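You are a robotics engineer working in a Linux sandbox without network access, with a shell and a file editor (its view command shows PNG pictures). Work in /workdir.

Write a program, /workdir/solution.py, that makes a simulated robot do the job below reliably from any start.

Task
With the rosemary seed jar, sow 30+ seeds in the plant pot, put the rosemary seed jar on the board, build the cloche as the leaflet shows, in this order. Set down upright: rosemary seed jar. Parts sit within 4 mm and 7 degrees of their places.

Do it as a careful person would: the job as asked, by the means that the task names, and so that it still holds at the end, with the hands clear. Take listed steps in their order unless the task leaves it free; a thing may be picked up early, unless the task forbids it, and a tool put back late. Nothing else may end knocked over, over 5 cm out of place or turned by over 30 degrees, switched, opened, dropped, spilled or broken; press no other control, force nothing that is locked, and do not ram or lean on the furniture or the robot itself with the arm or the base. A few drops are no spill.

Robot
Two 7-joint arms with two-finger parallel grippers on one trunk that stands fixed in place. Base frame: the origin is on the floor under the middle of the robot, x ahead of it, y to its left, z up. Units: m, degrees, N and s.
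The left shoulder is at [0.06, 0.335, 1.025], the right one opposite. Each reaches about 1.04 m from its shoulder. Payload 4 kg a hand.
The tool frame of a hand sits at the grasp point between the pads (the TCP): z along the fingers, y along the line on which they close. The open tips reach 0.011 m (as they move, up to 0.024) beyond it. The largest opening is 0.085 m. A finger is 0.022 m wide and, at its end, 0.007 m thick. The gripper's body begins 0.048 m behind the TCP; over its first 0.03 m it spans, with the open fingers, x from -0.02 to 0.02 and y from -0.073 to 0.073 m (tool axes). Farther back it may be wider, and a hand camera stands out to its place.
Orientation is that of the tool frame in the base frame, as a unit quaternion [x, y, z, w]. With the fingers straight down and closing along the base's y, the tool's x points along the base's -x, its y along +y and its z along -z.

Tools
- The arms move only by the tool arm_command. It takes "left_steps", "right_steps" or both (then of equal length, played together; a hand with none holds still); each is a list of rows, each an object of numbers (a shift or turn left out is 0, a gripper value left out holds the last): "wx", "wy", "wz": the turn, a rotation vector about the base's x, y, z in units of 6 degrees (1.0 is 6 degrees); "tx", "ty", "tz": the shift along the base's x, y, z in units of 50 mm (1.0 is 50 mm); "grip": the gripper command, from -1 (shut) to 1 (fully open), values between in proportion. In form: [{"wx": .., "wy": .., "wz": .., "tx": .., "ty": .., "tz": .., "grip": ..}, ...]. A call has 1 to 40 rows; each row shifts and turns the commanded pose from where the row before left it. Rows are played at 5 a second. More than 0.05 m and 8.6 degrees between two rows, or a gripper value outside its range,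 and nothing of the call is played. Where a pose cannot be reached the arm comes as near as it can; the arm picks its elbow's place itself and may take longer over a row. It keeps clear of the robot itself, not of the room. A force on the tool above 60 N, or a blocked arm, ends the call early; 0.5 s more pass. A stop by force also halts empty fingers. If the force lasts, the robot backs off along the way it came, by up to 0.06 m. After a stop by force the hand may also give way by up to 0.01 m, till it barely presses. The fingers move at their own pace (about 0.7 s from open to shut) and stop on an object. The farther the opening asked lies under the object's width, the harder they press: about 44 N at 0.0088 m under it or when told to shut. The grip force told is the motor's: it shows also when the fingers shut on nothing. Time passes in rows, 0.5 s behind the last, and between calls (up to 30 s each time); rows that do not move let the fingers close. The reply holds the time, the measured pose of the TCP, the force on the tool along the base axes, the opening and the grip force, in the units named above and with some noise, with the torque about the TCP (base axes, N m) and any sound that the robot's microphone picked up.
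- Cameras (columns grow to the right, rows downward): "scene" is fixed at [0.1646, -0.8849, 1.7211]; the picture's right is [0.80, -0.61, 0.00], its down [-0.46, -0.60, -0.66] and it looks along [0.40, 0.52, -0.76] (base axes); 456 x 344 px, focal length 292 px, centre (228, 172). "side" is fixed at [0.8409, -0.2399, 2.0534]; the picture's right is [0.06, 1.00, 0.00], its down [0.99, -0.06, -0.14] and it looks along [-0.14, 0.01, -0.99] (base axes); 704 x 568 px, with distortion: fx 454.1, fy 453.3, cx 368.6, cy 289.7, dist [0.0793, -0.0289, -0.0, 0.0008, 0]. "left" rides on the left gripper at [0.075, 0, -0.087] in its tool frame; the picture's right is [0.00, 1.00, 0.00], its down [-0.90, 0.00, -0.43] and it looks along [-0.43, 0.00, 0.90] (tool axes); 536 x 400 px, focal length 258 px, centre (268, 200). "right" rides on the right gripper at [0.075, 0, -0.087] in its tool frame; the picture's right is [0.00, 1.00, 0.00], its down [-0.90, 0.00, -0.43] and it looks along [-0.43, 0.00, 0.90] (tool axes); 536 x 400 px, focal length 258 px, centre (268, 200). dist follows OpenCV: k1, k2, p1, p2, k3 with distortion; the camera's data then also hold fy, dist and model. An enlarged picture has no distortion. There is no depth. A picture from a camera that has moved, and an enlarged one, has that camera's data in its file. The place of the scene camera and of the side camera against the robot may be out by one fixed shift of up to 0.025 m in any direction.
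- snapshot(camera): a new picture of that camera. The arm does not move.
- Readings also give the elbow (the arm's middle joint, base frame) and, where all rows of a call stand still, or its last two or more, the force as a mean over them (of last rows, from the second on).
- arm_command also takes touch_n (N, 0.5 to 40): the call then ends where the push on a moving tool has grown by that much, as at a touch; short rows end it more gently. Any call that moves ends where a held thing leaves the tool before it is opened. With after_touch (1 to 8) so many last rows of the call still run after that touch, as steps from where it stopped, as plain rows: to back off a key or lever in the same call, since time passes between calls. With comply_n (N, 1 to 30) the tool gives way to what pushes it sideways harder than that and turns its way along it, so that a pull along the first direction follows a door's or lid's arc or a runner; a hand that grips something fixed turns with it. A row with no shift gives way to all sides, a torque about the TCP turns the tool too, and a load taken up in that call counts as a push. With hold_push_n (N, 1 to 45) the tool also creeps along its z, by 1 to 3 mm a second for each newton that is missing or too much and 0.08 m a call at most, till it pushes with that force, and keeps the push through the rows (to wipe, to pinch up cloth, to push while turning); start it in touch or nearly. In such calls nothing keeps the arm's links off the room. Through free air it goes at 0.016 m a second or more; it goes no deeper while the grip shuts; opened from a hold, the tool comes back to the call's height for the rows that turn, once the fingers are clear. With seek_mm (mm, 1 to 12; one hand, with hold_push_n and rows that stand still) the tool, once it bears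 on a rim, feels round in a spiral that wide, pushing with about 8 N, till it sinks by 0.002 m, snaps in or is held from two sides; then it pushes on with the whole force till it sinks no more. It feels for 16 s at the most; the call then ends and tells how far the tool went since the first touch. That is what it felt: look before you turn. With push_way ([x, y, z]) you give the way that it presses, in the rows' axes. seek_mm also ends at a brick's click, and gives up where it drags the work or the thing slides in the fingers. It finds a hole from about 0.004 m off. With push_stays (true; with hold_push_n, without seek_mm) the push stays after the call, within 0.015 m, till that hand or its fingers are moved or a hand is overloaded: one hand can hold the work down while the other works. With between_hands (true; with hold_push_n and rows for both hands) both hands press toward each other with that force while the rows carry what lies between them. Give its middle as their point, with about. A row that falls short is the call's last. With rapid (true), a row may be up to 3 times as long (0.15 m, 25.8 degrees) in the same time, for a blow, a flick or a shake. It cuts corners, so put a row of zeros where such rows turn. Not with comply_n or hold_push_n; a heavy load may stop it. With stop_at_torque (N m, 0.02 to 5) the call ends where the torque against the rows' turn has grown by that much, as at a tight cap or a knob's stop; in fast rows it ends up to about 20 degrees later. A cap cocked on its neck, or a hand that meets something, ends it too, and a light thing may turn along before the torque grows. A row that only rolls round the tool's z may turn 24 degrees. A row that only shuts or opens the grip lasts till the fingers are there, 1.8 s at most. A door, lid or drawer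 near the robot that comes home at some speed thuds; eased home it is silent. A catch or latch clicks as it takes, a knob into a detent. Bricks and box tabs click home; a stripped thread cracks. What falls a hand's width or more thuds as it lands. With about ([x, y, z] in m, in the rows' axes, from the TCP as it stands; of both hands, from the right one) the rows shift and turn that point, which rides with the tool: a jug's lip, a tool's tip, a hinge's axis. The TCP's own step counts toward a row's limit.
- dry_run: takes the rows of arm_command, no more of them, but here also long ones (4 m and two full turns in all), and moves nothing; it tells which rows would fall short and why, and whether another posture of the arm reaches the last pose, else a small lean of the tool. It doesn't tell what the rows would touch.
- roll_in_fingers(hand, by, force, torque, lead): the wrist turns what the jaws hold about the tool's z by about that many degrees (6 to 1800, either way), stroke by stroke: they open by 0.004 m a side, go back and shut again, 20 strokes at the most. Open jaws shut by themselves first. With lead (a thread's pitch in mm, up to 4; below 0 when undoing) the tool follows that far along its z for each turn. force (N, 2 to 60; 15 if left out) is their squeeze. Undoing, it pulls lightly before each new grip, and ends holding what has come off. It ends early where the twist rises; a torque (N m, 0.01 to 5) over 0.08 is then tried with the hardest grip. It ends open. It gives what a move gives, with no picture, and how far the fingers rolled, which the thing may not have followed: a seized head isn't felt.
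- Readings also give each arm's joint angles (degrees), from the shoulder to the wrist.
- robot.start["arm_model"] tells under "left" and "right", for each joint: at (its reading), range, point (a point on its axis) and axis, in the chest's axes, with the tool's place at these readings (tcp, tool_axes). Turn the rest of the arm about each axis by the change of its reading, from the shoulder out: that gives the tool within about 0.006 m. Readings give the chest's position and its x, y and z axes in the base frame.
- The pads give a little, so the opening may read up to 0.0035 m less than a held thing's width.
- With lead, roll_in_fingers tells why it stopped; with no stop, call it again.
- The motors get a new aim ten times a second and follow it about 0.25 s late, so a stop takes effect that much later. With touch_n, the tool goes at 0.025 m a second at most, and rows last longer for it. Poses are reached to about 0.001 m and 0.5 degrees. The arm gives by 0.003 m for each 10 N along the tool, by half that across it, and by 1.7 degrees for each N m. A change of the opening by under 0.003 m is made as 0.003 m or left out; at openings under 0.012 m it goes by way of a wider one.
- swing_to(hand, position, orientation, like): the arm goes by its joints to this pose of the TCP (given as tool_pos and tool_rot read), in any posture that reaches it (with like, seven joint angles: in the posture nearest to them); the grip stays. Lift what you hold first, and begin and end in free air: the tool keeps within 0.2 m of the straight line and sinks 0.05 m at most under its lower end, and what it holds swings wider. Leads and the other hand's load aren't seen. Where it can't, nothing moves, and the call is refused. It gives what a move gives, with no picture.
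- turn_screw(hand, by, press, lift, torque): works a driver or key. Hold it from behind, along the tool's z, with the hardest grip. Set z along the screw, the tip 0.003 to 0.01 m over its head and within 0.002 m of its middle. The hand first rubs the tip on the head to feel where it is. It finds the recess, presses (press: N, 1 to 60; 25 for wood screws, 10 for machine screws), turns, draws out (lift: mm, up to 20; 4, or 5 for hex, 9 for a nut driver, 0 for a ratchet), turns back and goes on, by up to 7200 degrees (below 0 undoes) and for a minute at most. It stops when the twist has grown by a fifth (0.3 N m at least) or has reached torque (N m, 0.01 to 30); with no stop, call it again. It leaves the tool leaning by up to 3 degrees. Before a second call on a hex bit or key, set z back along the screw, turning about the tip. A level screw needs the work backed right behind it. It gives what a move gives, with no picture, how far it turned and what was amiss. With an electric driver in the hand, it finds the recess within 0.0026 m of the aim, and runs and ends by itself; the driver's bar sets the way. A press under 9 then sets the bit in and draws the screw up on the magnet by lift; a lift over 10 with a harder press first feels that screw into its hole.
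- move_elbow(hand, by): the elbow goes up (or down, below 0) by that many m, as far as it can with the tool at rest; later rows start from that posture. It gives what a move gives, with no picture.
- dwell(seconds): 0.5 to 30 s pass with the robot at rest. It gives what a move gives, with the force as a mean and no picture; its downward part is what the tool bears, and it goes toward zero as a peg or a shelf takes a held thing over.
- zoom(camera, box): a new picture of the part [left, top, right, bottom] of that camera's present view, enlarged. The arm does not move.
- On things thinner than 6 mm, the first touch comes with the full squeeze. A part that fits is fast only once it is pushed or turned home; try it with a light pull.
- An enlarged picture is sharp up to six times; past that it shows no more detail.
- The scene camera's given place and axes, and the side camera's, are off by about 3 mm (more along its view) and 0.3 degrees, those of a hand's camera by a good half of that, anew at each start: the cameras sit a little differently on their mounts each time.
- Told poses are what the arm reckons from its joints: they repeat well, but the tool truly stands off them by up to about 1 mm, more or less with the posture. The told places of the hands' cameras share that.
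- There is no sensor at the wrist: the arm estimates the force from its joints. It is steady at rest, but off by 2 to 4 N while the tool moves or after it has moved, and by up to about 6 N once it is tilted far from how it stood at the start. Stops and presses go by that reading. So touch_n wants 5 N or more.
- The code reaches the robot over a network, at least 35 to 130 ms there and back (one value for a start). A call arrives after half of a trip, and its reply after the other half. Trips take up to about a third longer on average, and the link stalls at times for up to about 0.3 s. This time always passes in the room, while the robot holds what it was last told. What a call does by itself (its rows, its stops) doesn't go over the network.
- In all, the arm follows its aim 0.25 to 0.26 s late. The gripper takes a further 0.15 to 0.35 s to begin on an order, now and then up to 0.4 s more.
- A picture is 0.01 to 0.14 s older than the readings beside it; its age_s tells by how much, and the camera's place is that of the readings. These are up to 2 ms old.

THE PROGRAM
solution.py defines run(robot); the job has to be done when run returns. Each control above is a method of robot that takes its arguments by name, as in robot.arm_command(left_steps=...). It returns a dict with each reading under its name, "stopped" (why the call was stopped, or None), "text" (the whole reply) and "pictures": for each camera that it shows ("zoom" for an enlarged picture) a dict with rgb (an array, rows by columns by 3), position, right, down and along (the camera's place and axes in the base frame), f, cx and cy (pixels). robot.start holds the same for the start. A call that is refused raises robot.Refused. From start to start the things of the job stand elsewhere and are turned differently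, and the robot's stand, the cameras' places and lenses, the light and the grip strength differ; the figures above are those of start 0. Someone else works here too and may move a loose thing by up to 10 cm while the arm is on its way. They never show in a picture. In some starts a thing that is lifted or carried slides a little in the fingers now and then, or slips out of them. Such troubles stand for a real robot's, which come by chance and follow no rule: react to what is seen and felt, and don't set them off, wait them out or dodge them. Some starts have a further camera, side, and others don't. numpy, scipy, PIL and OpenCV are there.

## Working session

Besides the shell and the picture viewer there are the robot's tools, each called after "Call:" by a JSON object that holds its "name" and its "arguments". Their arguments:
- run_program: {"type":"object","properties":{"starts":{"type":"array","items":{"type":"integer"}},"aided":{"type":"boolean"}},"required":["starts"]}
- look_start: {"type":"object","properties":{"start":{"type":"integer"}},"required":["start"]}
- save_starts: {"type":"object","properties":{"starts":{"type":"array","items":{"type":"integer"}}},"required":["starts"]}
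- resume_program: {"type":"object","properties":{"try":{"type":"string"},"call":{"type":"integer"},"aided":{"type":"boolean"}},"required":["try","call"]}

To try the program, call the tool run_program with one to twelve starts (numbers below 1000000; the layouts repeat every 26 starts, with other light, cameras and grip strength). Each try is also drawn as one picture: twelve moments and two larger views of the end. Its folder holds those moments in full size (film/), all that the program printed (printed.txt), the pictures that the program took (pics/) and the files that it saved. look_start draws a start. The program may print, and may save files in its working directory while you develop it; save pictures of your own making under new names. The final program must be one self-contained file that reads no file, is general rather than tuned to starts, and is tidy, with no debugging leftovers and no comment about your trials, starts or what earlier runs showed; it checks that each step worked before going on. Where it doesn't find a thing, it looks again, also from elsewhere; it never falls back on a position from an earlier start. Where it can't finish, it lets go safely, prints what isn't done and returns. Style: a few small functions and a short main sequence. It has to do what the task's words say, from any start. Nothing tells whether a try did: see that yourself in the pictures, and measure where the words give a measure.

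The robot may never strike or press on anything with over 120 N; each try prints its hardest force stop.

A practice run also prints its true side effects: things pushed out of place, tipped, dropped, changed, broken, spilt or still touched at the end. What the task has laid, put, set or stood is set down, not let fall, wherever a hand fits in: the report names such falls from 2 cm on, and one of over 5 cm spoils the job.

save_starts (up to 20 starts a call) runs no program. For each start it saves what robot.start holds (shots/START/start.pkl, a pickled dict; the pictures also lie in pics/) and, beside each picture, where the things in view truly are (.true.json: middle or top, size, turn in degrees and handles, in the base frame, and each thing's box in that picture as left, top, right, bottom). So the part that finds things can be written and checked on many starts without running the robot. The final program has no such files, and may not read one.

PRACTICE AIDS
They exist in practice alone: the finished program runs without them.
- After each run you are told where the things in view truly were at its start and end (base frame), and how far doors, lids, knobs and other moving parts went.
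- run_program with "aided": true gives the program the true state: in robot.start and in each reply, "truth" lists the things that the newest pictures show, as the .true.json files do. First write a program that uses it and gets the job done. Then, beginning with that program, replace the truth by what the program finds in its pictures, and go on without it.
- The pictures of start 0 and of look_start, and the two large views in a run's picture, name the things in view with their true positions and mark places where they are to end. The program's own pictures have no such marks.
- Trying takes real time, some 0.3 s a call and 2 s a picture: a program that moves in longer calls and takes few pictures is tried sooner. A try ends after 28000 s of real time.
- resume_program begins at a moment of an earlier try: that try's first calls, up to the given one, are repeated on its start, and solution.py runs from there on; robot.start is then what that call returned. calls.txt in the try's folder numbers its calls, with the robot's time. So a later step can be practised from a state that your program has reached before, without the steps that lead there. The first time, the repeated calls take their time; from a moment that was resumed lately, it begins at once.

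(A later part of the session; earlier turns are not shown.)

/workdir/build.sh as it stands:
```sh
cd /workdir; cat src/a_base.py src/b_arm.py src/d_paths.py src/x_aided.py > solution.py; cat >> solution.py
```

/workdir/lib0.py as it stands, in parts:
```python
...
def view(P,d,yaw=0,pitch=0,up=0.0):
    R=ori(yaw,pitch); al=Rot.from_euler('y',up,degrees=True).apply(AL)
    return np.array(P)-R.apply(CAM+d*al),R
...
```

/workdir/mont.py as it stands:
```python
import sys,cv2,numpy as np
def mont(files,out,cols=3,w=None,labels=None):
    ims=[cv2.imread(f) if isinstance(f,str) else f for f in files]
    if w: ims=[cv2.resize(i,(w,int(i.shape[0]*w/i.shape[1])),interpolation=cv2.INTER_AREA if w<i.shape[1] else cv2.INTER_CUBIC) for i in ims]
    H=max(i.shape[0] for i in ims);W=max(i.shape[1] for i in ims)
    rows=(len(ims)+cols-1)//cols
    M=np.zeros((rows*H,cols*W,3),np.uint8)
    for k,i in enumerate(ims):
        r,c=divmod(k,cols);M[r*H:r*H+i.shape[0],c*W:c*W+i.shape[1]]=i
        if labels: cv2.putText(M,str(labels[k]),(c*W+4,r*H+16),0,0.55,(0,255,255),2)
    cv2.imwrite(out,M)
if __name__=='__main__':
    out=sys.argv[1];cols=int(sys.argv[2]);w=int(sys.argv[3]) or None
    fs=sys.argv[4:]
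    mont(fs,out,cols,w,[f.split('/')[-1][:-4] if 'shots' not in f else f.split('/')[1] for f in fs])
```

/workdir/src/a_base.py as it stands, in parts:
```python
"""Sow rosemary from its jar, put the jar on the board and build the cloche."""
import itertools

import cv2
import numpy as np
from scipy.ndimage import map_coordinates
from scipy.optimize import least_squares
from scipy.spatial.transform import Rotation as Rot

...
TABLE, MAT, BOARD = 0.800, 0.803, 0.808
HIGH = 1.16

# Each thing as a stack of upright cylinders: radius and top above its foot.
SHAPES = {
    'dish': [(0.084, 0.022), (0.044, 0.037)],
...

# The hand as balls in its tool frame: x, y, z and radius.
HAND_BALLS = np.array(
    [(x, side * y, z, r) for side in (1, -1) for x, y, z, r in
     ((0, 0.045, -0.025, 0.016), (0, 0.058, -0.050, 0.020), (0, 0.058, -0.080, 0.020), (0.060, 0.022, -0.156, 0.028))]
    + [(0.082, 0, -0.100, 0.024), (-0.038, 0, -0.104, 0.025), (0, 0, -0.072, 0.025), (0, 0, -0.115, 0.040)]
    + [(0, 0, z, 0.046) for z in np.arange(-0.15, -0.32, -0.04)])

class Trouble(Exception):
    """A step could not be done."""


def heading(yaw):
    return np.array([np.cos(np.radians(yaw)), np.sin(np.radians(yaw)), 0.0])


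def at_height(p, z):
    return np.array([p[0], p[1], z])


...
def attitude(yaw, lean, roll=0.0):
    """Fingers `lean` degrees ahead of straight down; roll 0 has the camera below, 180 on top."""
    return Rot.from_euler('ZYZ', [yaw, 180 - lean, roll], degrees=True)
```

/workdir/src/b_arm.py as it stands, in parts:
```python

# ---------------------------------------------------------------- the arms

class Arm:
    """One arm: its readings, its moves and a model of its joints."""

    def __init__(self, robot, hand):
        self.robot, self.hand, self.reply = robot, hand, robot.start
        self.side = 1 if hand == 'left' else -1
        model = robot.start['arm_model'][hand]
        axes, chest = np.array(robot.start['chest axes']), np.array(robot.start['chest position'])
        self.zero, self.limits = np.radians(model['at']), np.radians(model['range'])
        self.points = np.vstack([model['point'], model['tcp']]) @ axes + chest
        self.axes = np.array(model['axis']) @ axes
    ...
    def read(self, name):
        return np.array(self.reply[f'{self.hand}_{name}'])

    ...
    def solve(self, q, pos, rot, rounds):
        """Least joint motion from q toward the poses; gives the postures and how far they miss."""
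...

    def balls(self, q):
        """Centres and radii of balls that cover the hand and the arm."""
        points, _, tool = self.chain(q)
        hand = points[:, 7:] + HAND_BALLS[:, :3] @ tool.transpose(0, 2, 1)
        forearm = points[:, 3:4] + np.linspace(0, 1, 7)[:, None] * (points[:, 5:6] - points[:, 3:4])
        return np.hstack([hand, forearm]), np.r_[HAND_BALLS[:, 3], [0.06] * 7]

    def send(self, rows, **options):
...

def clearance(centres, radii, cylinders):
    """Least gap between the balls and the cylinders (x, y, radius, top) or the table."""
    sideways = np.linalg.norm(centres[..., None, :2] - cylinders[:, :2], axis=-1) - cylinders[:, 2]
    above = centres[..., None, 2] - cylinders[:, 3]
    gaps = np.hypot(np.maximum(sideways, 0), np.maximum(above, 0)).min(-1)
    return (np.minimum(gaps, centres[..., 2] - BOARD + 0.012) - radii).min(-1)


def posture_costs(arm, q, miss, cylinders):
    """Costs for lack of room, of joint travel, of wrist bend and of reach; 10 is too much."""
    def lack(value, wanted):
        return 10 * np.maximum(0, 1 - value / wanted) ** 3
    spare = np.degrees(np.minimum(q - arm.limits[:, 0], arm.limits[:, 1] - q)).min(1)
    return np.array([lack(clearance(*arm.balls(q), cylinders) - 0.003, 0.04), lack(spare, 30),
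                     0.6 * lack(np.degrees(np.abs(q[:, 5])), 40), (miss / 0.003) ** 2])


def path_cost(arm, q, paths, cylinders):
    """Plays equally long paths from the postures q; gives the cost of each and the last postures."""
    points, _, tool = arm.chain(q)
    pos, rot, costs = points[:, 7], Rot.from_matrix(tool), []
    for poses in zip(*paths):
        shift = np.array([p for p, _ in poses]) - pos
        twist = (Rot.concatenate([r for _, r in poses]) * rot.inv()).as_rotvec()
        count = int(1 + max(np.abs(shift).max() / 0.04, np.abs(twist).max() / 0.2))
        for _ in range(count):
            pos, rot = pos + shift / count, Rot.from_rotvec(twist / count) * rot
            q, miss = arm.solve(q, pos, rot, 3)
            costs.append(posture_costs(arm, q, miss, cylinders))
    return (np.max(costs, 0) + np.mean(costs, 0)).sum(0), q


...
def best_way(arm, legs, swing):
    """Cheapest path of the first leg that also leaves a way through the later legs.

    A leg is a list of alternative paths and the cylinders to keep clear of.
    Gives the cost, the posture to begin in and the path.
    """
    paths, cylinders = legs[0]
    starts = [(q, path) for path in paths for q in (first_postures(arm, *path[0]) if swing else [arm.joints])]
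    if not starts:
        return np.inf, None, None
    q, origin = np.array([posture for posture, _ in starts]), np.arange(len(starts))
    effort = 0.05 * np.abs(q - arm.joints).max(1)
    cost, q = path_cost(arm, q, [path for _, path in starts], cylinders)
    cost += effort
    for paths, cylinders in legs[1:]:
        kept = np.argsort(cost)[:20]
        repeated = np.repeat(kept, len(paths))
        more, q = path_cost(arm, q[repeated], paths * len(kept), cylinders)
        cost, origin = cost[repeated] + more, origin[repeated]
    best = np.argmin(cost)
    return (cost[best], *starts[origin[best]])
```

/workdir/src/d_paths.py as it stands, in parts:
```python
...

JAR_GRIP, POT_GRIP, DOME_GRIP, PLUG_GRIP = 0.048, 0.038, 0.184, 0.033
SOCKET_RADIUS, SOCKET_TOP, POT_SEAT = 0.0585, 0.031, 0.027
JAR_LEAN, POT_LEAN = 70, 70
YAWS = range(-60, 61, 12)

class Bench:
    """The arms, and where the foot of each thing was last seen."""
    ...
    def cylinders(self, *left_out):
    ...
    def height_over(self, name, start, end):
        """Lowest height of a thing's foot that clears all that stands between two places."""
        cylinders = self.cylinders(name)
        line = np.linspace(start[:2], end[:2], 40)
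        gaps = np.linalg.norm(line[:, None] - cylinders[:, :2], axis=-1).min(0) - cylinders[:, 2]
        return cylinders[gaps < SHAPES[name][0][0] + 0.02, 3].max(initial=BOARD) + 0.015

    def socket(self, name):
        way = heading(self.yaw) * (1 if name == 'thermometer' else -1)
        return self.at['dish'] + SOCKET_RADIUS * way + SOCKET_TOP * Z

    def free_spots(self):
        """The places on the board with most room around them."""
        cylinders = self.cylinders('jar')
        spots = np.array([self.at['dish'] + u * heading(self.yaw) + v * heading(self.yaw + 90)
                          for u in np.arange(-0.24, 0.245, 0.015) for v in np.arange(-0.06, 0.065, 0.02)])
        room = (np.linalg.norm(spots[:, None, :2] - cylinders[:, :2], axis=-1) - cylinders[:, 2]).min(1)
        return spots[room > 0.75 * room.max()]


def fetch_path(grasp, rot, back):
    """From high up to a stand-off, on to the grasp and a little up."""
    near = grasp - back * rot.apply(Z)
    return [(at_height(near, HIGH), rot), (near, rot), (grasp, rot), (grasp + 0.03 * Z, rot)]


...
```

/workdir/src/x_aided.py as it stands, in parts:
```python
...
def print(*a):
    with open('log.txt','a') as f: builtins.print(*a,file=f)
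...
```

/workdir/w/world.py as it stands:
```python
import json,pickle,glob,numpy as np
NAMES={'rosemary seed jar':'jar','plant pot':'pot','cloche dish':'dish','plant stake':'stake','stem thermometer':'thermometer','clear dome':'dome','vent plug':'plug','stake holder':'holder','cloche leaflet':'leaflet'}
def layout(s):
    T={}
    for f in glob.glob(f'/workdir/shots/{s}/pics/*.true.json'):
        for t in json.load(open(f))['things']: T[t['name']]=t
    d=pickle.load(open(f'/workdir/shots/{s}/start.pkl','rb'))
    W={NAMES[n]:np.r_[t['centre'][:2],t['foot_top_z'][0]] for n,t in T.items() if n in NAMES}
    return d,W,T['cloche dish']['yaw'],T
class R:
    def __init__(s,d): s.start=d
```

```bash
cd /workdir; python - <<'E'
a=open('src/a_base.py').read()
i=a.index("# The hand as balls"); j=a.index("class Trouble")
a=a[:i]+'''# How each thing is held: the point of its axis `height` above its foot lies on the pads, `reach` beyond the TCP.
Grip = namedtuple('Grip', 'height reach leans roll opening squeeze width standoff')
GRIPS = {
    'jar': Grip(0.048, 0.0, (70,), 180, 0.085, 0.034, 0.040, 0.09),
    'pot': Grip(0.0366, 0.004, (70,), 180, 0.085, 0.0765, 0.078, 0.11),
    'stake': Grip(0.114, 0.0115, (20, 35, 50), 0, 0.035, 0.0, 0.003, 0.07),
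    'thermometer': Grip(0.114, 0.0115, (20, 35, 50), 0, 0.035, 0.0, 0.014, 0.07),
    'dome': Grip(0.176, 0.011, (20, 32, 45), 0, 0.070, 0.028, 0.038, 0.07),
    'plug': Grip(0.023, 0.015, (15, 28, 40), 0, 0.055, 0.028, 0.038, 0.08),
}


'''+a[j:]
a=a.replace("import itertools\n","import itertools\nfrom collections import namedtuple\n")
open('src/a_base.py','w').write(a)
b=open('src/b_arm.py').read()
b=b.replace('''# ---------------------------------------------------------------- the arms
''','''# ---------------------------------------------------------------- the arms

def hand_balls(opening):
    """The hand as balls in its tool frame: x, y, z and radius."""
    knuckle = 0.047 + 0.13 * opening
    finger = [(0, opening / 2 + 0.001, 0.006, 0.012), (0, opening / 2 + 0.005, -0.025, 0.016),
              (0, 0.030 + 0.33 * opening, -0.050, 0.020), (0, knuckle, -0.080, 0.020), (0.060, 0.022, -0.156, 0.028)]
    body = [(0.082, 0, -0.100, 0.024), (-0.038, 0, -0.104, 0.025), (0, 0, -0.072, 0.025), (0, 0, -0.115, 0.040)]
    wrist = [(0, 0, z, 0.046) for z in np.arange(-0.15, -0.32, -0.04)]
    return np.vstack([finger, np.array(finger) * [1, -1, 1, 1], body, wrist])

''')
b=b.replace('''    def balls(self, q):''','''    def balls(self, q, hand):''')
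b=b.replace('''        hand = points[:, 7:] + HAND_BALLS[:, :3] @ tool.transpose(0, 2, 1)
        forearm = points[:, 3:4] + np.linspace(0, 1, 7)[:, None] * (points[:, 5:6] - points[:, 3:4])
        return np.hstack([hand, forearm]), np.r_[HAND_BALLS[:, 3], [0.06] * 7]''','''        forearm = points[:, 3:4] + np.linspace(0, 1, 7)[:, None] * (points[:, 5:6] - points[:, 3:4])
        centres = np.hstack([points[:, 7:] + hand[:, :3] @ tool.transpose(0, 2, 1), forearm])
        return centres, np.r_[hand[:, 3], [0.06] * 7]''')
b=b.replace('''    """Least gap between the balls and the cylinders (x, y, radius, top) or the table."""''','''    """Each ball's gap to the nearest of the cylinders (x, y, radius, top) or to the table."""''')
b=b.replace("return (np.minimum(gaps, centres[..., 2] - BOARD + 0.012) - radii).min(-1)","return np.minimum(gaps, centres[..., 2] - BOARD + 0.02) - radii")
b=b.replace("def posture_costs(arm, q, miss, cylinders):","def posture_costs(arm, q, miss, leg):")
b=b.replace("    return np.array([lack(clearance(*arm.balls(q), cylinders) - 0.003, 0.04), lack(spare, 30),\n                     0.6 * lack(np.degrees(np.abs(q[:, 5])), 40), (miss / 0.003) ** 2])",
"    gaps = clearance(*arm.balls(q, hand_balls(leg.opening)), leg.cylinders)\n    return np.array([lack(gaps, 0.03).sum(1), lack(spare, 30),\n                     0.6 * lack(np.degrees(np.abs(q[:, 5])), 40), (miss / 0.003) ** 2])")
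b=b.replace("def path_cost(arm, q, paths, cylinders):","def path_cost(arm, q, paths, leg):").replace("posture_costs(arm, q, miss, cylinders))","posture_costs(arm, q, miss, leg))")
b=b.replace("def clearance(","Leg = namedtuple('Leg', 'paths cylinders opening')\n\n\ndef clearance(")
b=b.replace('''    paths, cylinders = legs[0]
    starts = [(q, path) for path in paths for''','''    starts = [(q, path) for path in legs[0].paths for''')
b=b.replace("[path for _, path in starts], cylinders)","[path for _, path in starts], legs[0])")
b=b.replace('''    for paths, cylinders in legs[1:]:''','''    for leg in legs[1:]:''').replace("np.repeat(kept, len(paths))","np.repeat(kept, len(leg.paths))").replace("paths * len(kept), cylinders)","leg.paths * len(kept), leg)")
b=b.replace("A leg is a list of alternative paths and the cylinders to keep clear of.","A leg has alternative paths, the cylinders to keep clear of and the fingers' opening.")
open('src/b_arm.py','w').write(b)
d=open('src/d_paths.py').read()
d=d[:d.index('def fetch_path')]
d=d.replace("JAR_GRIP, POT_GRIP, DOME_GRIP, PLUG_GRIP = 0.048, 0.038, 0.184, 0.033\n","").replace("JAR_LEAN, POT_LEAN = 70, 70\n","")
d=d.replace("SOCKET_RADIUS, SOCKET_TOP, POT_SEAT = 0.0585, 0.031, 0.027","SOCKET_RADIUS, SOCKET_TOP, DISH_FLOOR, POT_SEAT, PLUG_SEAT = 0.0585, 0.031, 0.007, 0.027, 0.174\nRODS = 'stake', 'thermometer'")
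d=d.replace('''    def free_spots(self):''','''    def seats(self, name):
        """Where a thing's foot may end."""
        if name == 'jar':
            return self.free_spots()
        if name in RODS:
            return [self.socket(name) + (DISH_FLOOR - SOCKET_TOP) * Z]
        base, height = {'pot': ('dish', POT_SEAT), 'dome': ('dish', DISH_FLOOR), 'plug': ('dome', PLUG_SEAT)}[name]
        return [self.at[base] + height * Z]

    def free_spots(self):''')
d+='''def tcp_for(name, foot, rot):
    return foot + GRIPS[name].height * Z - rot.apply(GRIPS[name].reach * Z)


def leaving(pos, rot, back):
    """From a pose back along the fingers, then up."""
    away = pos - back * rot.apply(Z)
    return [(pos, rot), (away, rot), (at_height(away, max(away[2] + 0.01, HIGH)), rot)]


def yaws_for(name, yaw):
    """The stake is flat, so the fingers have to be in line with its slot."""
    return [yaw % 180 - 90] if name == 'stake' else YAWS


def fetch_leg(bench, name):
    """From high up to a stand-off, on to the grasp, and up with the thing."""
    grip, foot, paths = GRIPS[name], bench.at[name], []
    lifted = at_height(foot, bench.height_over(name, foot, bench.seats(name)[0]))
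    for yaw, lean in itertools.product(yaws_for(name, bench.yaw), grip.leans):
        rot = attitude(yaw, lean, grip.roll)
        paths.append(leaving(tcp_for(name, foot, rot), rot, grip.standoff)[::-1] + [(tcp_for(name, lifted, rot), rot)])
    return Leg(paths, bench.cylinders(name), grip.opening)


def place_leg(bench, name, lean):
    """Across to above the seat, down, and away."""
    grip, paths = GRIPS[name], []
    for yaw, seat in itertools.product(yaws_for(name, bench.yaw), bench.seats(name)):
        rot, above = attitude(yaw, lean, grip.roll), at_height(seat, bench.height_over(name, bench.at[name], seat))
        paths.append([(tcp_for(name, above, rot), rot)] + leaving(tcp_for(name, seat, rot), rot, 0.07))
    return Leg(paths, bench.cylinders(name, *['pot'] * (name in RODS)), grip.opening)


def pour_leg(bench):
    """The jar's mouth stays over the pot's middle and sinks while the hand rolls, and back."""
    grip, paths = GRIPS['jar'], []
    mouth = attitude(0, grip.leans[0], 180).inv().apply((0.086 - grip.height) * Z)
    for yaw, way in itertools.product(YAWS, (1, -1)):
        path = []
        for roll in np.linspace(0, 160, 11):
            rot = attitude(yaw, np.interp(roll, (0, 90, 160), (grip.leans[0], 76, 93)), 180 + way * roll)
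            above = np.interp(roll, (0, 90, 125, 150), (0.15, 0.09, 0.062, 0.052))
            path.append((bench.at['pot'] + (0.085 + above) * Z - rot.apply(mouth), rot))
        paths.append(path + path[-2::-1])
    return Leg(paths, bench.cylinders('jar', 'pot'), grip.width)
'''
open('src/d_paths.py','w').write(d)
E
cat > w/plantest.py <<'E'
import sys,time; sys.path.insert(0,'/workdir/w')
exec(''.join(open(f'/workdir/src/{n}.py').read() for n in('a_base','b_arm','d_paths')))
from world import *
np.set_printoptions(linewidth=200,suppress=True)
def desc(r):
    e=r.as_euler('ZYZ',degrees=True); return f'y{e[0]:.0f}/l{180-e[1]:.0f}'
def bench(s):
    d,W,yaw,T=layout(s); b=Bench(R(d)); b.at=W; b.yaw=yaw
    W.setdefault('holder',W['dish']-0.235*heading(yaw)); W['leaflet']=at_height(W['dish']-0.306*Y,0.8); return b
def parts(arm,q,path,leg):
    out=[]
    for pose in path:
        c,q=path_cost(arm,q[None],[[pose]],leg); q=q[0]; m=arm.solve(q[None],pose[0],pose[1],1)[1]
        out.append(np.r_[posture_costs(arm,q[None],m,leg).T[0],-clearance(*arm.balls(q[None],hand_balls(leg.opening)),leg.cylinders).min()*1000])
    return np.max(out,0),q
def job(s,names):
    b=bench(s); line=f'{s:2d}'
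    for name in GRIPS:
        if name in names:
            t=time.process_time(); ways=[]
            for lean in GRIPS[name].leans:
                f=fetch_leg(b,name); f=f._replace(paths=[p for p in f.paths if abs(180-p[0][1].as_euler('ZYZ',degrees=True)[1]-lean)<1])
                legs=[f]+[pour_leg(b)]*(name=='jar')+[place_leg(b,name,lean)]
                ways+=[(best_way(a,legs,True),a,legs) for a in b.arms]
            (c,q,p),arm,legs=min(ways,key=lambda w:w[0][0]); t=time.process_time()-t
            P,q=parts(arm,q,p,legs[0]); txt=desc(p[0][1])
            for k in range(1,len(legs)):
                arm.reply=dict(arm.reply,**{arm.hand+'_joint angles':np.degrees(q)}); _,_,p=best_way(arm,legs[k:],False); P2,q=parts(arm,q,p,legs[k]); P=np.maximum(P,P2)
            arm.reply=arm.robot.start
            line+=f' |{name[:4]} {c:.0f} {arm.hand[0]} {txt}>{desc(p[0][1])[:-4]} g{-P[4]:.0f} j{P[1]:.0f} w{P[2]:.0f} m{P[3]:.0f}'
        b.at[name]=b.seats(name)[0] if name!='jar' or 'jar' not in names else at_height(p[1][0],BOARD)
    print(line,flush=True)
if __name__=='__main__':
    for s in map(int,sys.argv[2:]): job(s,sys.argv[1].split(','))
E
(python w/plantest.py jar,pot,stake,thermometer,dome,plug 0 1 2 3 4 5 6 > w/p1.txt 2>&1 &  python w/plantest.py jar,pot,stake,thermometer,dome,plug 7 8 12 21 25 13 > w/p2.txt 2>&1; wait); cat w/p1.txt w/p2.txt
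```

```text
 0 |jar 1 r y0/l70>y-12 g22 j0 w0 m0 |pot 6 r y-12/l70>y-12 g13 j0 w0 m0 |stak 0 r y-2/l50>y-2 g56 j0 w0 m0 |ther 0 l y24/l35>y-12 g31 j0 w0 m0 |dome 0 r y-24/l20>y0 g52 j0 w0 m0 |plug 10 l y-24/l28>y-36 g9 j0 w0 m0
 1 |jar 4 l y-36/l70>y12 g15 j0 w3 m0 |pot 7 l y0/l70>y0 g12 j0 w0 m0 |stak 0 r y1/l50>y1 g56 j0 w0 m0 |ther 0 l y12/l35>y-24 g33 j0 w0 m0 |dome 0 r y-36/l32>y0 g54 j0 w0 m0 |plug 9 l y-60/l28>y-36 g9 j0 w0 m0
 2 |jar 6 r y12/l70>y-24 g12 j0 w0 m0 |pot 17 r y24/l70>y48 g9 j0 w1 m0 |stak 18 r y5/l20>y5 g1 j0 w0 m0 |ther 0 l y-24/l50>y12 g31 j0 w0 m0 |dome 0 l y0/l32>y-12 g55 j0 w0 m0 |plug 7 r y48/l15>y48 g9 j0 w0 m0
 3 |jar 5 r y12/l70>y-24 g20 j2 w0 m0 |pot 5 l y-48/l70>y0 g14 j0 w0 m0 |stak 0 l y-1/l20>y-1 g54 j0 w0 m0 |ther 0 l y12/l35>y-12 g31 j0 w0 m0 |dome 0 r y-12/l32>y12 g46 j0 w0 m0 |plug 8 l y-48/l15>y-60 g9 j0 w0 m0
 4 |jar 1 r y0/l70>y-12 g19 j0 w0 m0 |pot 7 r y-36/l70>y-12 g14 j0 w0 m0 |stak 0 l y0/l35>y0 g58 j0 w0 m0 |ther 0 l y24/l35>y-12 g31 j0 w0 m0 |dome 0 l y-36/l45>y-12 g53 j0 w0 m0 |plug 10 l y-36/l15>y-36 g9 j2 w0 m0
 5 |jar 2 r y12/l70>y-12 g17 j0 w0 m0 |pot 13 l y-48/l70>y-24 g11 j1 w2 m0 |stak 0 r y-1/l50>y-1 g56 j0 w0 m0 |ther 0 l y-12/l35>y-24 g33 j0 w0 m0 |dome 0 r y-12/l32>y12 g46 j0 w0 m0 |plug 10 l y-60/l28>y-36 g9 j0 w0 m0
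 6 |jar 1 l y-48/l70>y36 g21 j0 w0 m0 |pot 18 r y-24/l70>y-12 g1 j0 w0 m0 |stak 0 r y0/l35>y0 g46 j0 w0 m0 |ther 0 r y12/l50>y-24 g34 j0 w0 m0 |dome 0 r y-24/l20>y-12 g53 j0 w0 m0 |plug 9 l y-48/l15>y-36 g9 j1 w0 m0
 7 |jar 1 l y-48/l70>y36 g21 j0 w0 m0 |pot 5 l y-12/l70>y0 g14 j0 w0 m0 |stak 0 l y1/l20>y1 g47 j0 w0 m0 |ther 0 l y12/l35>y-24 g34 j0 w0 m0 |dome 0 r y-12/l20>y0 g45 j0 w0 m0 |plug 7 l y-48/l15>y-60 g9 j0 w0 m0
 8 |jar 1 r y24/l70>y-12 g22 j0 w0 m0 |pot 22 r y-24/l70>y-12 g3 j0 w0 m0 |stak 0 l y-2/l20>y-2 g58 j0 w0 m0 |ther 0 l y12/l35>y-24 g33 j0 w0 m0 |dome 0 r y36/l20>y60 g27 j0 w0 m0 |plug 9 l y-36/l15>y-36 g9 j1 w0 m0
12 |jar 7 l y-60/l70>y-12 g14 j0 w1 m0 |pot 16 r y-24/l70>y-12 g8 j0 w0 m0 |stak 21 l y-1/l50>y-1 g3 j0 w0 m0 |ther 0 r y-36/l20>y12 g31 j0 w0 m0 |dome 0 l y0/l20>y-12 g55 j0 w0 m0 |plug 7 r y48/l15>y60 g9 j0 w0 m0
21 |jar 8 l y-24/l70>y-12 g15 j1 w0 m0 |pot 5 r y-24/l70>y-24 g14 j0 w0 m0 |stak 18 l y-3/l50>y-3 g2 j0 w0 m0 |ther 0 r y-24/l35>y24 g34 j0 w0 m0 |dome 0 r y12/l45>y-12 g54 j0 w0 m0 |plug 8 r y48/l15>y36 g9 j1 w0 m0
25 |jar 7 r y0/l70>y-24 g12 j2 w0 m0 |pot 8 r y24/l70>y48 g13 j0 w1 m0 |stak 19 r y5/l20>y5 g-0 j0 w0 m0 |ther 0 l y-24/l50>y24 g29 j0 w0 m0 |dome 0 l y12/l32>y-12 g55 j0 w0 m0 |plug 7 r y48/l15>y48 g9 j0 w0 m0
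13 |jar 1 l y-24/l70>y48 g24 j0 w0 m0 |pot 4 l y12/l70>y12 g14 j0 w0 m0 |stak 0 l y2/l20>y2 g48 j0 w0 m0 |ther 0 l y48/l35>y0 g27 j0 w0 m0 |dome 0 l y0/l45>y24 g35 j0 w0 m0 |plug 10 l y-36/l15>y-24 g9 j1 w0 m0
```

```bash
cd /workdir; python - <<'E'
import pickle,cv2,numpy as np
from mont import mont
ims=[];acc=[]
for s in range(26):
    d=pickle.load(open(f'shots/{s}/start.pkl','rb'))
    for h in('left','right'): acc.append(d['pictures'][h]['rgb'][:,:,::-1])
med=np.median(acc,0).astype(np.uint8)
def big(im,x0,x1): 
    g=(255*(im[220:330,x0:x1]/255.)**0.6).astype(np.uint8); return cv2.resize(g,None,fx=4,fy=4,interpolation=cv2.INTER_CUBIC)
c=pickle.load(open('runs/018_start2/001_survey.pkl','rb'))['rgb'][:,:,::-1]
c2=pickle.load(open('runs/018_start0/001_survey.pkl','rb'))['rgb'][:,:,::-1]
ims=[big(med,100,200),big(acc[0],100,200),big(c,100,200),big(c2,336,436)]
mont(ims,'w/m.png',4)
c=d['pictures']['left']; print({k:(np.round(v,4) if k!='rgb' else 0) for k,v in c.items()}, d['left_tool_pos'],d['left_tool_rot'])
z=pickle.load(open('runs/018_start2/003_tile_dishz.pkl','rb')); p=pickle.load(open('runs/018_start2/002_tile_dish.pkl','rb'))
print(z['along'],p['along'],z['f'],z['cx'],z['cy'],z['rgb'].shape)
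E
```

```text
{'position': array([0.3418, 0.1962, 1.2441]), 'right': array([ 0.    ,  1.    , -0.0014]), 'down': array([9.034e-01, 5.000e-04, 4.287e-01]), 'along': array([ 0.4287, -0.0013, -0.9034]), 'f': np.float64(258.0), 'cx': np.float64(268.0), 'cy': np.float64(200.0), 'age_s': np.float64(0.013), 'rgb': 0} [0.4163, 0.1947, 1.1564] [0.0, 1.0, 0.0, 0.0]
[ 1.821e-01 -8.000e-04 -9.832e-01] [ 1.822e-01 -8.000e-04 -9.832e-01] 1159.7 104.0 462.9 (400, 536, 3)
```

View /workdir/w/m.png

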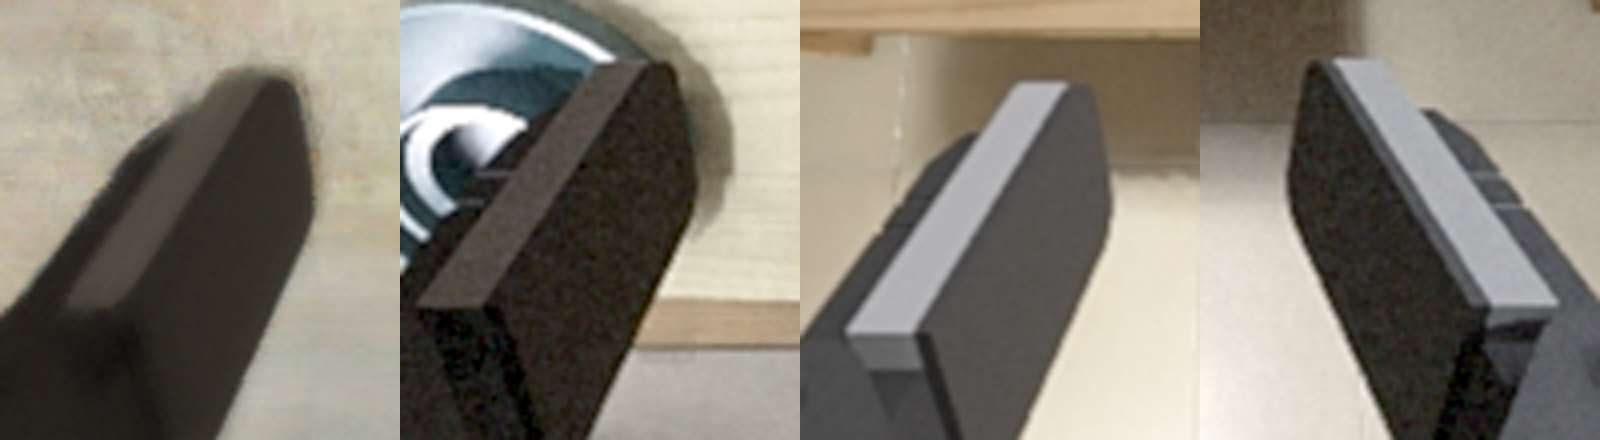

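```bash
cd /workdir; cat > w/data.py <<'E'
import pickle,glob,json,numpy as np
from world import layout,NAMES
from scipy.spatial.transform import Rotation as Rot
def starts():
    for s in range(26):
        d,W,yaw,T=layout(s); W.setdefault('holder',W['dish']-0.235*np.array([np.cos(np.radians(yaw)),np.sin(np.radians(yaw)),0]))
        for h in('left','right'):
            seen=[NAMES.get(t['name']) for t in json.load(open(f'/workdir/shots/{s}/pics/000_{h}.true.json'))['things']]
            yield dict(d['pictures'][h],tcp=np.array(d[h+'_tool_pos']),quat=np.array(d[h+'_tool_rot']),hand=h,W=W,yaw=yaw,seen=seen,tag=f'{s}{h[0]}')
def load(f):
    c=pickle.load(open(f,'rb')); c['tag']=f.split('runs/')[-1][:-4]
    c['W']={n:np.r_[t['centre'][:2],t['foot_top_z'][0]] for n,t in c['truth'].items()}; c['seen']=list(c['W']); return c
def pics(pattern,runs='*'):
    return [load(f) for f in sorted(glob.glob(f'/workdir/runs/{runs}/[0-9][0-9][0-9]_{pattern}.pkl'))]
E
cd w; python - <<'E'
from data import *
import cv2
def proj(c,P):
    d=np.asarray(P)-c['position']; z=d@c['along']
    return np.stack([c['cx']+c['f']*(d@c['right'])/z,c['cy']+c['f']*(d@c['down'])/z],-1)
def ring(r,h,lo=0,hi=360): a=np.radians(np.linspace(lo,hi,24)); return np.c_[r*np.cos(a),r*np.sin(a),0*a+h]
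S={'dish floor':('dish',ring(.065,.007)),'dish in':('dish',ring(.015,.007)),'plug top':('plug',ring(.016,.025)),'plug mid':('plug',ring(.002,.025)),'neck side':('dome',ring(.019,.172,150,210)),'neck top':('dome',ring(.016,.186)),'dome foot':('dome',ring(.075,.003)),
'jar ring':('jar',ring(.0155,.071)),'pot body':('pot',ring(.04,.045,150,210)),'soil':('pot',ring(.02,.078)),'cap':('thermometer',ring(.002,.113)),'holder':('holder',ring(.012,.03)),'board':('dish',ring(.11,0,70,110))}
R={k:[] for k in S}
for c in list(starts())+pics('survey'):
    for k,(n,P) in S.items():
        if n not in c['W'] or (n not in c['seen'] and n!='holder'): continue
        u=proj(c,c['W'][n]+P).astype(int)
        if u.min()<2 or u[:,0].max()>533 or u[:,1].max()>232: continue
        v=c['rgb'][u[:,1],u[:,0]].astype(np.float32)
        R[k].append(cv2.cvtColor(np.median(v,0)[None,None]/255,cv2.COLOR_RGB2HSV)[0,0])
for k,v in R.items():
    v=np.array(v)
    if not len(v): print(k);continue
    v[:,0]=(v[:,0]+30)%360-30
    print(f'{k:10s}',len(v),' H',np.percentile(v[:,0],[0,10,50,90,100]).round(),' S',np.percentile(v[:,1],[0,10,50,90,100]).round(2),' V',np.percentile(v[:,2],[0,10,50,90,100]).round(2))
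E
cd ..; python mont.py w/m.png 5 320 $(for s in 0 3 5 7 9 11 13 15 17 19; do echo shots/$s/pics/000_left.png shots/$s/pics/000_right.png; done)
```

```text
dish floor 5  H [197. 197. 199. 201. 201.]  S [0.27 0.28 0.33 0.34 0.34]  V [0.41 0.42 0.43 0.45 0.46]
dish in    13  H [193. 194. 199. 208. 210.]  S [0.15 0.19 0.25 0.33 0.43]  V [0.31 0.35 0.5  0.82 0.99]
plug top   8  H [45. 46. 47. 49. 49.]  S [0.44 0.62 0.75 0.76 0.76]  V [0.67 0.69 0.75 0.86 0.94]
plug mid   9  H [46. 46. 48. 50. 53.]  S [0.49 0.5  0.8  0.84 0.87]  V [0.69 0.72 0.77 0.96 0.98]
neck side  8  H [ 53.  60.  88. 106. 123.]  S [0.16 0.17 0.22 0.43 0.51]  V [0.17 0.17 0.31 0.37 0.38]
neck top   8  H [133. 143. 157. 172. 172.]  S [0.21 0.21 0.22 0.3  0.4 ]  V [0.4  0.52 0.62 0.8  0.81]
dome foot  5  H [57. 62. 74. 94. 99.]  S [0.14 0.15 0.18 0.22 0.24]  V [0.41 0.41 0.44 0.45 0.45]
jar ring   6  H [40. 41. 44. 53. 57.]  S [0.38 0.39 0.44 0.61 0.73]  V [0.1  0.2  0.3  0.33 0.35]
pot body   9  H [16. 16. 17. 20. 22.]  S [0.49 0.57 0.63 0.71 0.72]  V [0.19 0.2  0.22 0.24 0.24]
soil       9  H [ 15.  17.  26. 242. 250.]  S [0.07 0.13 0.19 0.3  0.42]  V [0.06 0.06 0.07 0.08 0.08]
cap        6  H [4. 4. 5. 7. 8.]  S [0.49 0.5  0.8  0.83 0.84]  V [0.51 0.54 0.58 0.75 0.89]
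holder     5  H [32. 33. 35. 39. 39.]  S [0.33 0.34 0.37 0.48 0.49]  V [0.54 0.55 0.64 0.8  0.82]
board      11  H [40. 41. 43. 66. 68.]  S [0.11 0.15 0.19 0.25 0.27]  V [0.64 0.64 0.71 0.9  0.95]
```

View /workdir/w/m.png

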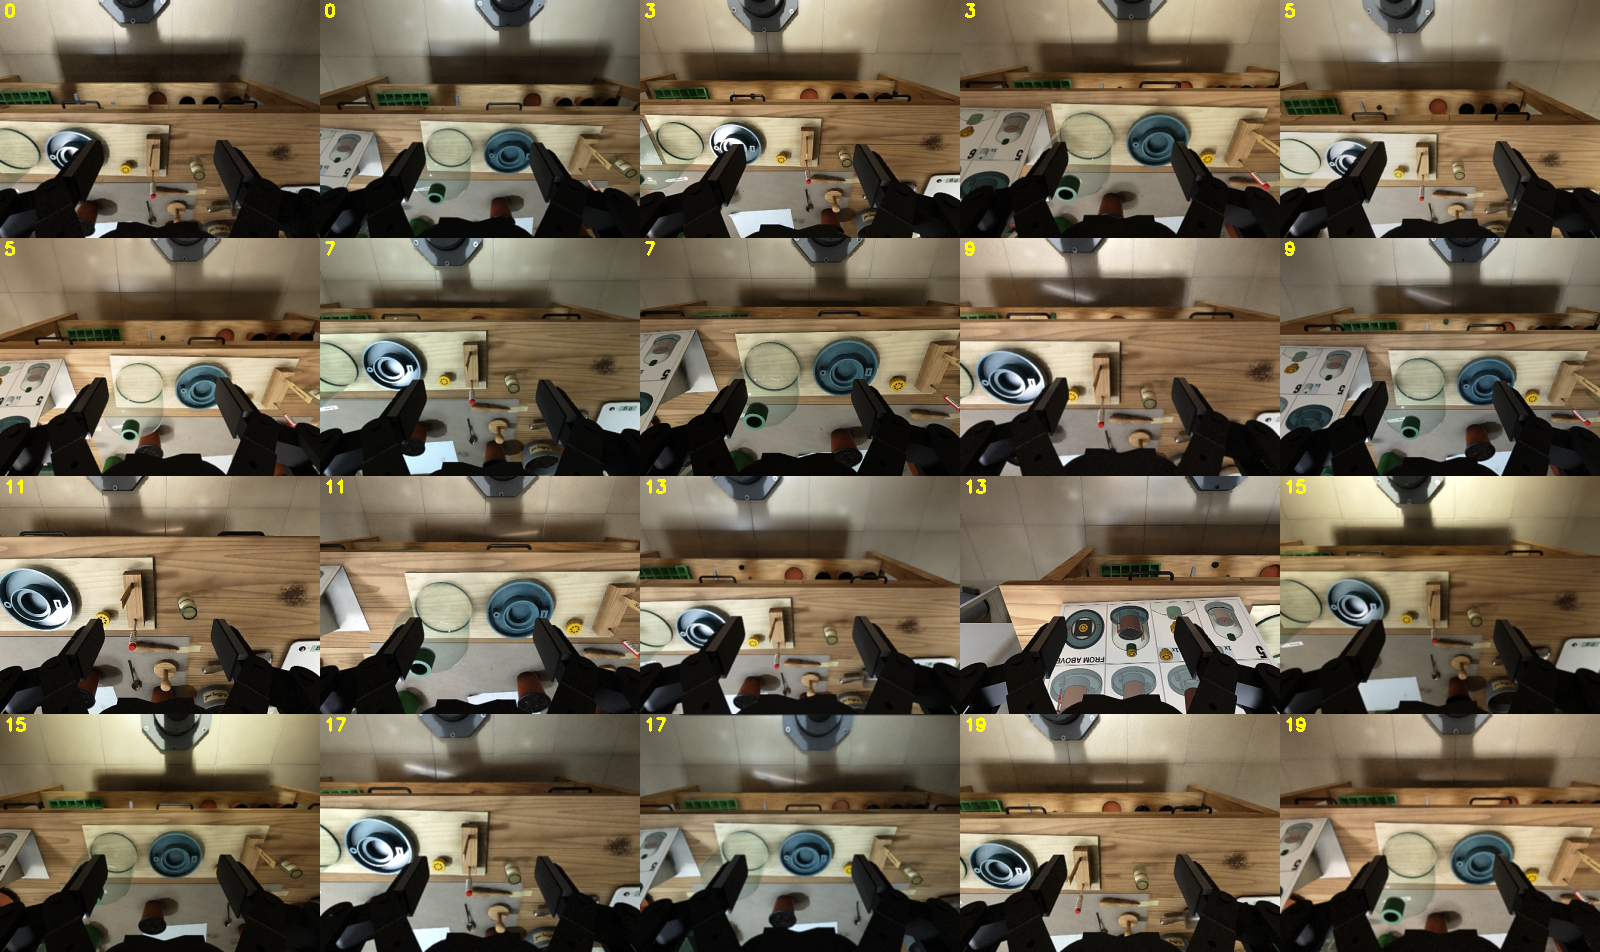

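```bash
cd /workdir; cat > src/c_eyes.py <<'E'


# ---------------------------------------------------------------- what things look like

def ring(radius, height, count=32, arc=180, thick=0.0, middle=(0, 0)):
    """Outline points of a level circle as rows of place, tangent and the radius of the wire."""
    a = np.radians(arc) * ((np.arange(count) + 0.5) / count * 2 - 1)
    cos, sin, one = np.cos(a), np.sin(a), np.ones(count)
    return np.c_[middle[0] + radius * cos, middle[1] + radius * sin, height * one, -sin, cos, 0 * one, thick * one]


def line(start, end, count=8, thick=0.0):
    way, share = np.subtract(end, start), (np.arange(count) + 0.5) / count
    return np.c_[start + np.outer(share, way), np.tile(way / np.linalg.norm(way), (count, 1)), thick * np.ones(count)]


def flanks(low, high, radii, count=8):
    """The two sides of an upright cylinder or cone."""
    return np.vstack([line(low * Z, high * Z, count, side * np.linspace(*radii, count)) for side in (1, -1)])


def frame(half_x, half_y, height, counts, middle=0.0):
    corners = [(middle + x * half_x, y * half_y, height) for x, y in ((1, -1), (1, 1), (-1, 1), (-1, -1), (1, -1))]
    return np.vstack([line(a, b, count) for a, b, count in zip(corners, corners[1:], 2 * counts)])


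# A look: outline points, patches (colour, weight, points), and whether its x axis is turned to the camera.
Look = namedtuple('Look', 'outline patches round')


def look_of(outline, patches=(), is_round=True):
    return Look(np.vstack(outline), [(colour, weight, points[:, :3]) for colour, weight, points in patches], is_round)


PADS = [line((x0, side * y0, z0), (x1, side * y1, z1), 10) for side in (1, -1) for x0, y0, z0, x1, y1, z1 in (
    (0.011, 0.0437, 0.012, 0.011, 0.0495, 0.012), (0.011, 0.0437, -0.0255, 0.011, 0.0495, -0.0255),
    (0.011, 0.0437, -0.024, 0.011, 0.0437, 0.010), (0.011, 0.0500, -0.024, 0.011, 0.0500, 0.010),
    (0.007, 0.0425, 0.012, -0.007, 0.0425, 0.012), (-0.011, 0.0425, -0.024, -0.011, 0.0425, 0.006))]
DISH_RIM = [ring(0.084, 0.022, 40), ring(0.0794, 0.022, 40), ring(0.084, 0.0, 12, 70)]
ROUND_SOCKET = [ring(0.0082, 0, 24), ring(0.004, 0, 16)]
SLOT = [frame(0.008, 0.012, 0, (8, 6)), frame(0.0019, 0.0064, 0, (8, 3))]
LOOKS = {
    'pads': look_of(PADS, is_round=False),
    'dish': look_of(DISH_RIM + [ring(0.043, 0.037, 24), ring(0.0403, 0.037, 24), ring(0.0288, 0.027, 16)],
                    [('blue', 0.5, ring(0.072, 0.015, 16)), ('blue', -0.5, ring(0.105, 0.01, 12))]),
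    'sockets': look_of([part + np.r_[u * SOCKET_RADIUS, 0, SOCKET_TOP, 0, 0, 0, 0]
                        for u, parts in ((1, ROUND_SOCKET), (-1, SLOT)) for part in parts], is_round=False),
    'round socket': look_of(ROUND_SOCKET + [flanks(-0.02, 0, (0.0082, 0.0082), 4)]),
    'slot': look_of(SLOT, is_round=False),
    'pot': look_of([ring(0.048, 0.0825, 64, thick=0.0025), flanks(0.035, 0.07, (0.0388, 0.0434))],
                   [('dark', 0.5, ring(0.025, 0.08, 12))]),
    'jar': look_of([ring(0.0155, 0.070, 40, thick=0.0017), ring(0.0155, 0.070, 24, thick=-0.0017),
                    flanks(0.004, 0.058, (0.02, 0.02))],
                   [('green', 0.5, ring(0.0155, 0.071, 16)), ('green', -0.5, ring(0.024, 0.071, 8))]),
    'dome': look_of([ring(0.019, 0.186), ring(0.0134, 0.186, 24), flanks(0.16, 0.184, (0.019, 0.019), 6),
                     ring(0.075, 0.003, 24, thick=0.002), ring(0.075, 0.003, 24, thick=-0.002)],
                    [('green', 0.5, ring(0.016, 0.186, 12)), ('green', -0.5, ring(0.035, 0.18, 12))]),
    'plug': look_of([ring(0.0185, 0.025), flanks(0.014, 0.024, (0.0187, 0.0187), 4), ring(0.0187, 0.013, 12, 60)],
                    [('yellow', 0.5, ring(0.016, 0.025, 12)), ('yellow', -0.5, ring(0.034, 0.02, 12))]),
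    'holder': look_of([frame(0.02, 0.07, 0.03, (24, 12)), ring(0.0035, 0.03, 10, middle=(0, ROD_OFFSET)),
                       frame(0.0025, 0.0075, 0.03, (4, 2)) - np.r_[0, ROD_OFFSET, 0, 0, 0, 0, 0]], is_round=False),
    'thermometer': look_of([flanks(0.008, 0.066, (0.0028, 0.0028), 12), flanks(0.072, 0.098, (0.007, 0.007), 6),
                            flanks(0.001, 0.005, (0.0009, 0.0024), 6), ring(0.007, 0.07, 8, 70)]),
    'cap': look_of([ring(0.0065, 0.115, 16), flanks(0.075, 0.113, (0.007, 0.007))],
                   [('red', 1.0, ring(0.003, 0.115, 6)), ('red', -1.0, ring(0.016, 0.115, 8))]),
}

# Hue with its tolerance in degrees, and the saturation that counts in full.
COLOURS = {'blue': (200, 35, 0.2), 'green': (150, 55, 0.22), 'yellow': (46, 14, 0.6), 'red': (2, 14, 0.6),
           'seed': (28, 14, 0.7)}


# ---------------------------------------------------------------- pictures

def ramp(value, low, high):
    return np.clip((value - low) / (high - low), 0, 1)


class View:
    """A picture with its camera, and its maps of edges and colours."""

    def __init__(self, picture, shift):
        self.rgb, self.eye, self.f = picture['rgb'].astype(np.float32), picture['position'] + shift, picture['f']
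        self.axes = np.array([picture['right'], picture['down'], picture['along']])
        self.centre = np.array([picture['cx'], picture['cy']]) - 0.5
        self.maps = {}

    def local(self, points):
        return (points - self.eye) @ self.axes.T

    def pixels(self, local):
        return self.centre + self.f * local[..., :2] / np.maximum(local[..., 2:], 0.01)

    def edges(self):
        """Edge direction as a doubled angle; its length is near 1 on the crest of any clear edge."""
        smooth = cv2.GaussianBlur(np.sqrt(self.rgb), (0, 0), 1.0)
        dx, dy = (cv2.Scharr(smooth, -1, *order) / 32 for order in ((1, 0), (0, 1)))
        xx, yy, xy = (dx * dx).sum(2), (dy * dy).sum(2), (dx * dy).sum(2)
        floor = 0.02 + 3 * np.percentile(xx + yy, 30)
        return ((xx - yy + 2j * xy) / (cv2.dilate(xx + yy, np.ones((3, 3))) + floor)).astype(np.complex64)

    def colour(self, name):
        hue, saturation, value = cv2.split(cv2.cvtColor(cv2.blur(self.rgb, (2, 2)) / 255, cv2.COLOR_RGB2HSV))
        if name == 'dark':
            return ramp(value, 0.3, 0.18)
        wanted, tolerance, full = COLOURS[name]
        return (ramp(np.abs((hue - wanted + 180) % 360 - 180), tolerance, tolerance / 2)
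                * ramp(saturation, 0.6 * full, full) * ramp(value, 0.04, 0.1))

    def sample(self, name, local, blur=0):
        if (name, blur) not in self.maps:
            sharp = self.maps.setdefault((name, 0), self.maps.get((name, 0)))
            if sharp is None:
                sharp = self.maps[name, 0] = self.edges() if name == 'edges' else self.colour(name)
            self.maps[name, blur] = gaussian_filter(sharp, blur) * (np.sqrt(1 + blur) if name == 'edges' else 1)
        at = self.pixels(local)
        return map_coordinates(self.maps[name, blur], [at[..., 1], at[..., 0]], order=int(blur < 2))


def turns(poses):
    """The rotations of poses, each given as foot, tilt as a level rotation vector, and yaw."""
    return Rot.from_rotvec(poses[:, 3:] * [1, 1, 0], degrees=True) * Rot.from_rotvec(poses[:, 3:] * Z, degrees=True)


def match(view, look, poses, blur=0):
    """For each pose, the share of the outline that lies on edges, and how well the colours agree."""
    if look.round:
        poses = np.c_[poses[:, :5], np.degrees(np.arctan2(*(view.eye[:2] - poses[:, :2]).T[::-1]))]
    axes, feet = (view.axes @ turns(poses).as_matrix()).transpose(0, 2, 1), view.local(poses[:, None, :3])
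    points, wire = look.outline[:, :3] @ axes + feet, look.outline[:, 6:]
    normals = np.cross(points, look.outline[:, 3:6] @ axes)
    distance = np.linalg.norm(normals, axis=-1, keepdims=True) + 1e-9
    points += normals * wire / np.sqrt(np.maximum(distance ** 2 - wire ** 2, 1e-5))
    across = normals[..., 0] - 1j * normals[..., 1]
    outline = (view.sample('edges', points, blur) * across / across.conj()).real.mean(1)
    return outline, sum(weight * view.sample(colour, spots @ axes + feet, blur).mean(1)
                        for colour, weight, spots in look.patches) + 0 * outline


def fit(view, look, pose, reach, firm=0.0):
    """Best pose with its outline share and colour score; a grid search, then differential evolution.

    The rows of reach are the largest changes of the pose in each way; firm is the cost of going that far.
    """
    pose, reach = np.array(pose, float), np.array(reach, float)
    size = np.radians(np.linalg.norm(look.outline[:, :3], axis=1).max())
    spans, step = np.linalg.norm(reach * [1, 1, 1, size, size, size], axis=1), 0.001
    while np.prod(2 * np.ceil(spans / step) + 1) > 20000:
        step *= 1.2
    counts = np.ceil(spans / step)
    tries = np.array(list(itertools.product(*[np.arange(-n, n + 1) / n for n in counts])))
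    blur, random = 0.4 * step * view.f / max(0.1, view.local(pose[:3])[2]), np.random.default_rng(0)
    for shrink in 0.75 ** np.arange(16):
        outline, colour = match(view, look, pose + tries @ reach, min(8, int(blur * shrink)))
        order = np.argsort((firm * tries ** 2).sum(1) - outline - colour)
        elite = tries[order[:40]]
        a, b, c = random.choice(elite, (3, 400))
        tries = np.vstack([elite, a + 0.6 * (b - c) + 0.3 * shrink * random.normal(size=a.shape) / counts]).clip(-1, 1)
    return pose + elite[0] @ reach, outline[order[0]], colour[order[0]]


def ways(level=0.0, up=0.0, tilt=0.0, yaw=0.0):
    """The reach of a fit along the base's axes."""
    sizes = np.array([level, level, up, tilt, tilt, yaw])
    return np.diag(sizes)[sizes > 0]
E
python - <<'E'
a=open('/workdir/src/a_base.py').read()
a=a.replace("from scipy.ndimage import map_coordinates\nfrom scipy.optimize import least_squares\n","from scipy.ndimage import gaussian_filter, map_coordinates\n")
a=a.replace("HIGH = 1.16\n","HIGH = 1.16\nSOCKET_RADIUS, SOCKET_TOP, DISH_FLOOR, POT_SEAT, PLUG_SEAT = 0.0585, 0.031, 0.007, 0.027, 0.174\nRODS, ROD_OFFSET = ('stake', 'thermometer'), 0.047\n")
open('/workdir/src/a_base.py','w').write(a)
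d=open('/workdir/src/d_paths.py').read()
d=d.replace("SOCKET_RADIUS, SOCKET_TOP, DISH_FLOOR, POT_SEAT, PLUG_SEAT = 0.0585, 0.031, 0.007, 0.027, 0.174\nRODS = 'stake', 'thermometer'\n","")
open('/workdir/src/d_paths.py','w').write(d)
E
cat > w/eye.py <<'E'
import sys,time; sys.path[:0]=['/workdir/w','/workdir']
exec(''.join(open(f'/workdir/src/{n}.py').read() for n in('a_base','b_arm','c_eyes','d_paths')))
from data import *
from mont import mont
np.set_printoptions(linewidth=200,suppress=True,precision=2)
def outline_px(view,look,pose):
    poses=np.array([pose],float)
    if look.round: poses=np.c_[poses[:, :5], np.degrees(np.arctan2(*(view.eye[:2] - poses[:, :2]).T[::-1]))]
    axes, feet = (view.axes @ turns(poses).as_matrix()).transpose(0, 2, 1), view.local(poses[:, None, :3])
    points, wire = look.outline[:, :3] @ axes + feet, look.outline[:, 6:]
    normals = np.cross(points, look.outline[:, 3:6] @ axes)
    distance = np.linalg.norm(normals, axis=-1, keepdims=True) + 1e-9
    points += normals * wire / np.sqrt(np.maximum(distance ** 2 - wire ** 2, 1e-5))
    return view.pixels(points)[0]
def over(view,look,pose,size=400,margin=1.3,gamma=0.75):
    u=outline_px(view,look,pose); H,W=view.rgb.shape[:2]; v=np.clip(u,0,[W,H]); m=(v.min(0)+v.max(0))/2; r=max(12,(v.max(0)-v.min(0)).max()/2*margin); k=size/(2*r)
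    M=np.array([[k,0,size/2-k*m[0]],[0,k,size/2-k*m[1]]])
    im=cv2.warpAffine((255*(view.rgb[:,:,::-1]/255)**gamma).astype(np.uint8),M,(size,size),flags=cv2.INTER_CUBIC)
    for p in (u-m)*k+size/2: cv2.circle(im,(int(p[0]*4),int(p[1]*4)),4,(255,0,255),-1,cv2.LINE_AA,2)
    return im
def toolview(c):
    R=Rot.from_quat(c['quat']).inv()
    return View(dict(c,position=R.apply(c['position']-c['tcp']),**{k:R.apply(c[k]) for k in('right','down','along')}),0)
def calib(c):
    p,s,_=fit(toolview(c),LOOKS['pads'],np.zeros(6),ways(0.006,0.008)); return -p[:3],s
E
cd w; python - <<'E'
from eye import *
ims=[];R=[]
for c in list(starts()):
    t=time.time(); d,s=calib(c); R.append([*d*1000,s])
R=np.array(R); print(R.mean(0),R.std(0),R[:,3].min(),time.time()-t)
for c in pics('survey','01[268]*')[:4]:
    d,s=calib(c); print(c['tag'],d*1000,s); v=toolview(c); L=LOOKS['pads']; ims.append(over(v,L._replace(outline=L.outline[:60]),np.r_[-d,0,0,0]))
mont(ims,'m.png',4)
E
```

```text
[-0.5   0.37  1.52  0.48] [1.93 1.37 2.19 0.04] 0.36464228711321717 0.14895343780517578
012_start1/001_survey [-1.83  0.31  3.61] 0.5333968330049075
012_start21/001_survey [-2.98 -2.22  0.51] 0.5397306143912787
016_start1/001_survey [ 0.37 -0.32 -1.02] 0.5320518053009825
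018_start0/001_survey [-3.83  2.21  4.27] 0.45767153557318363
```

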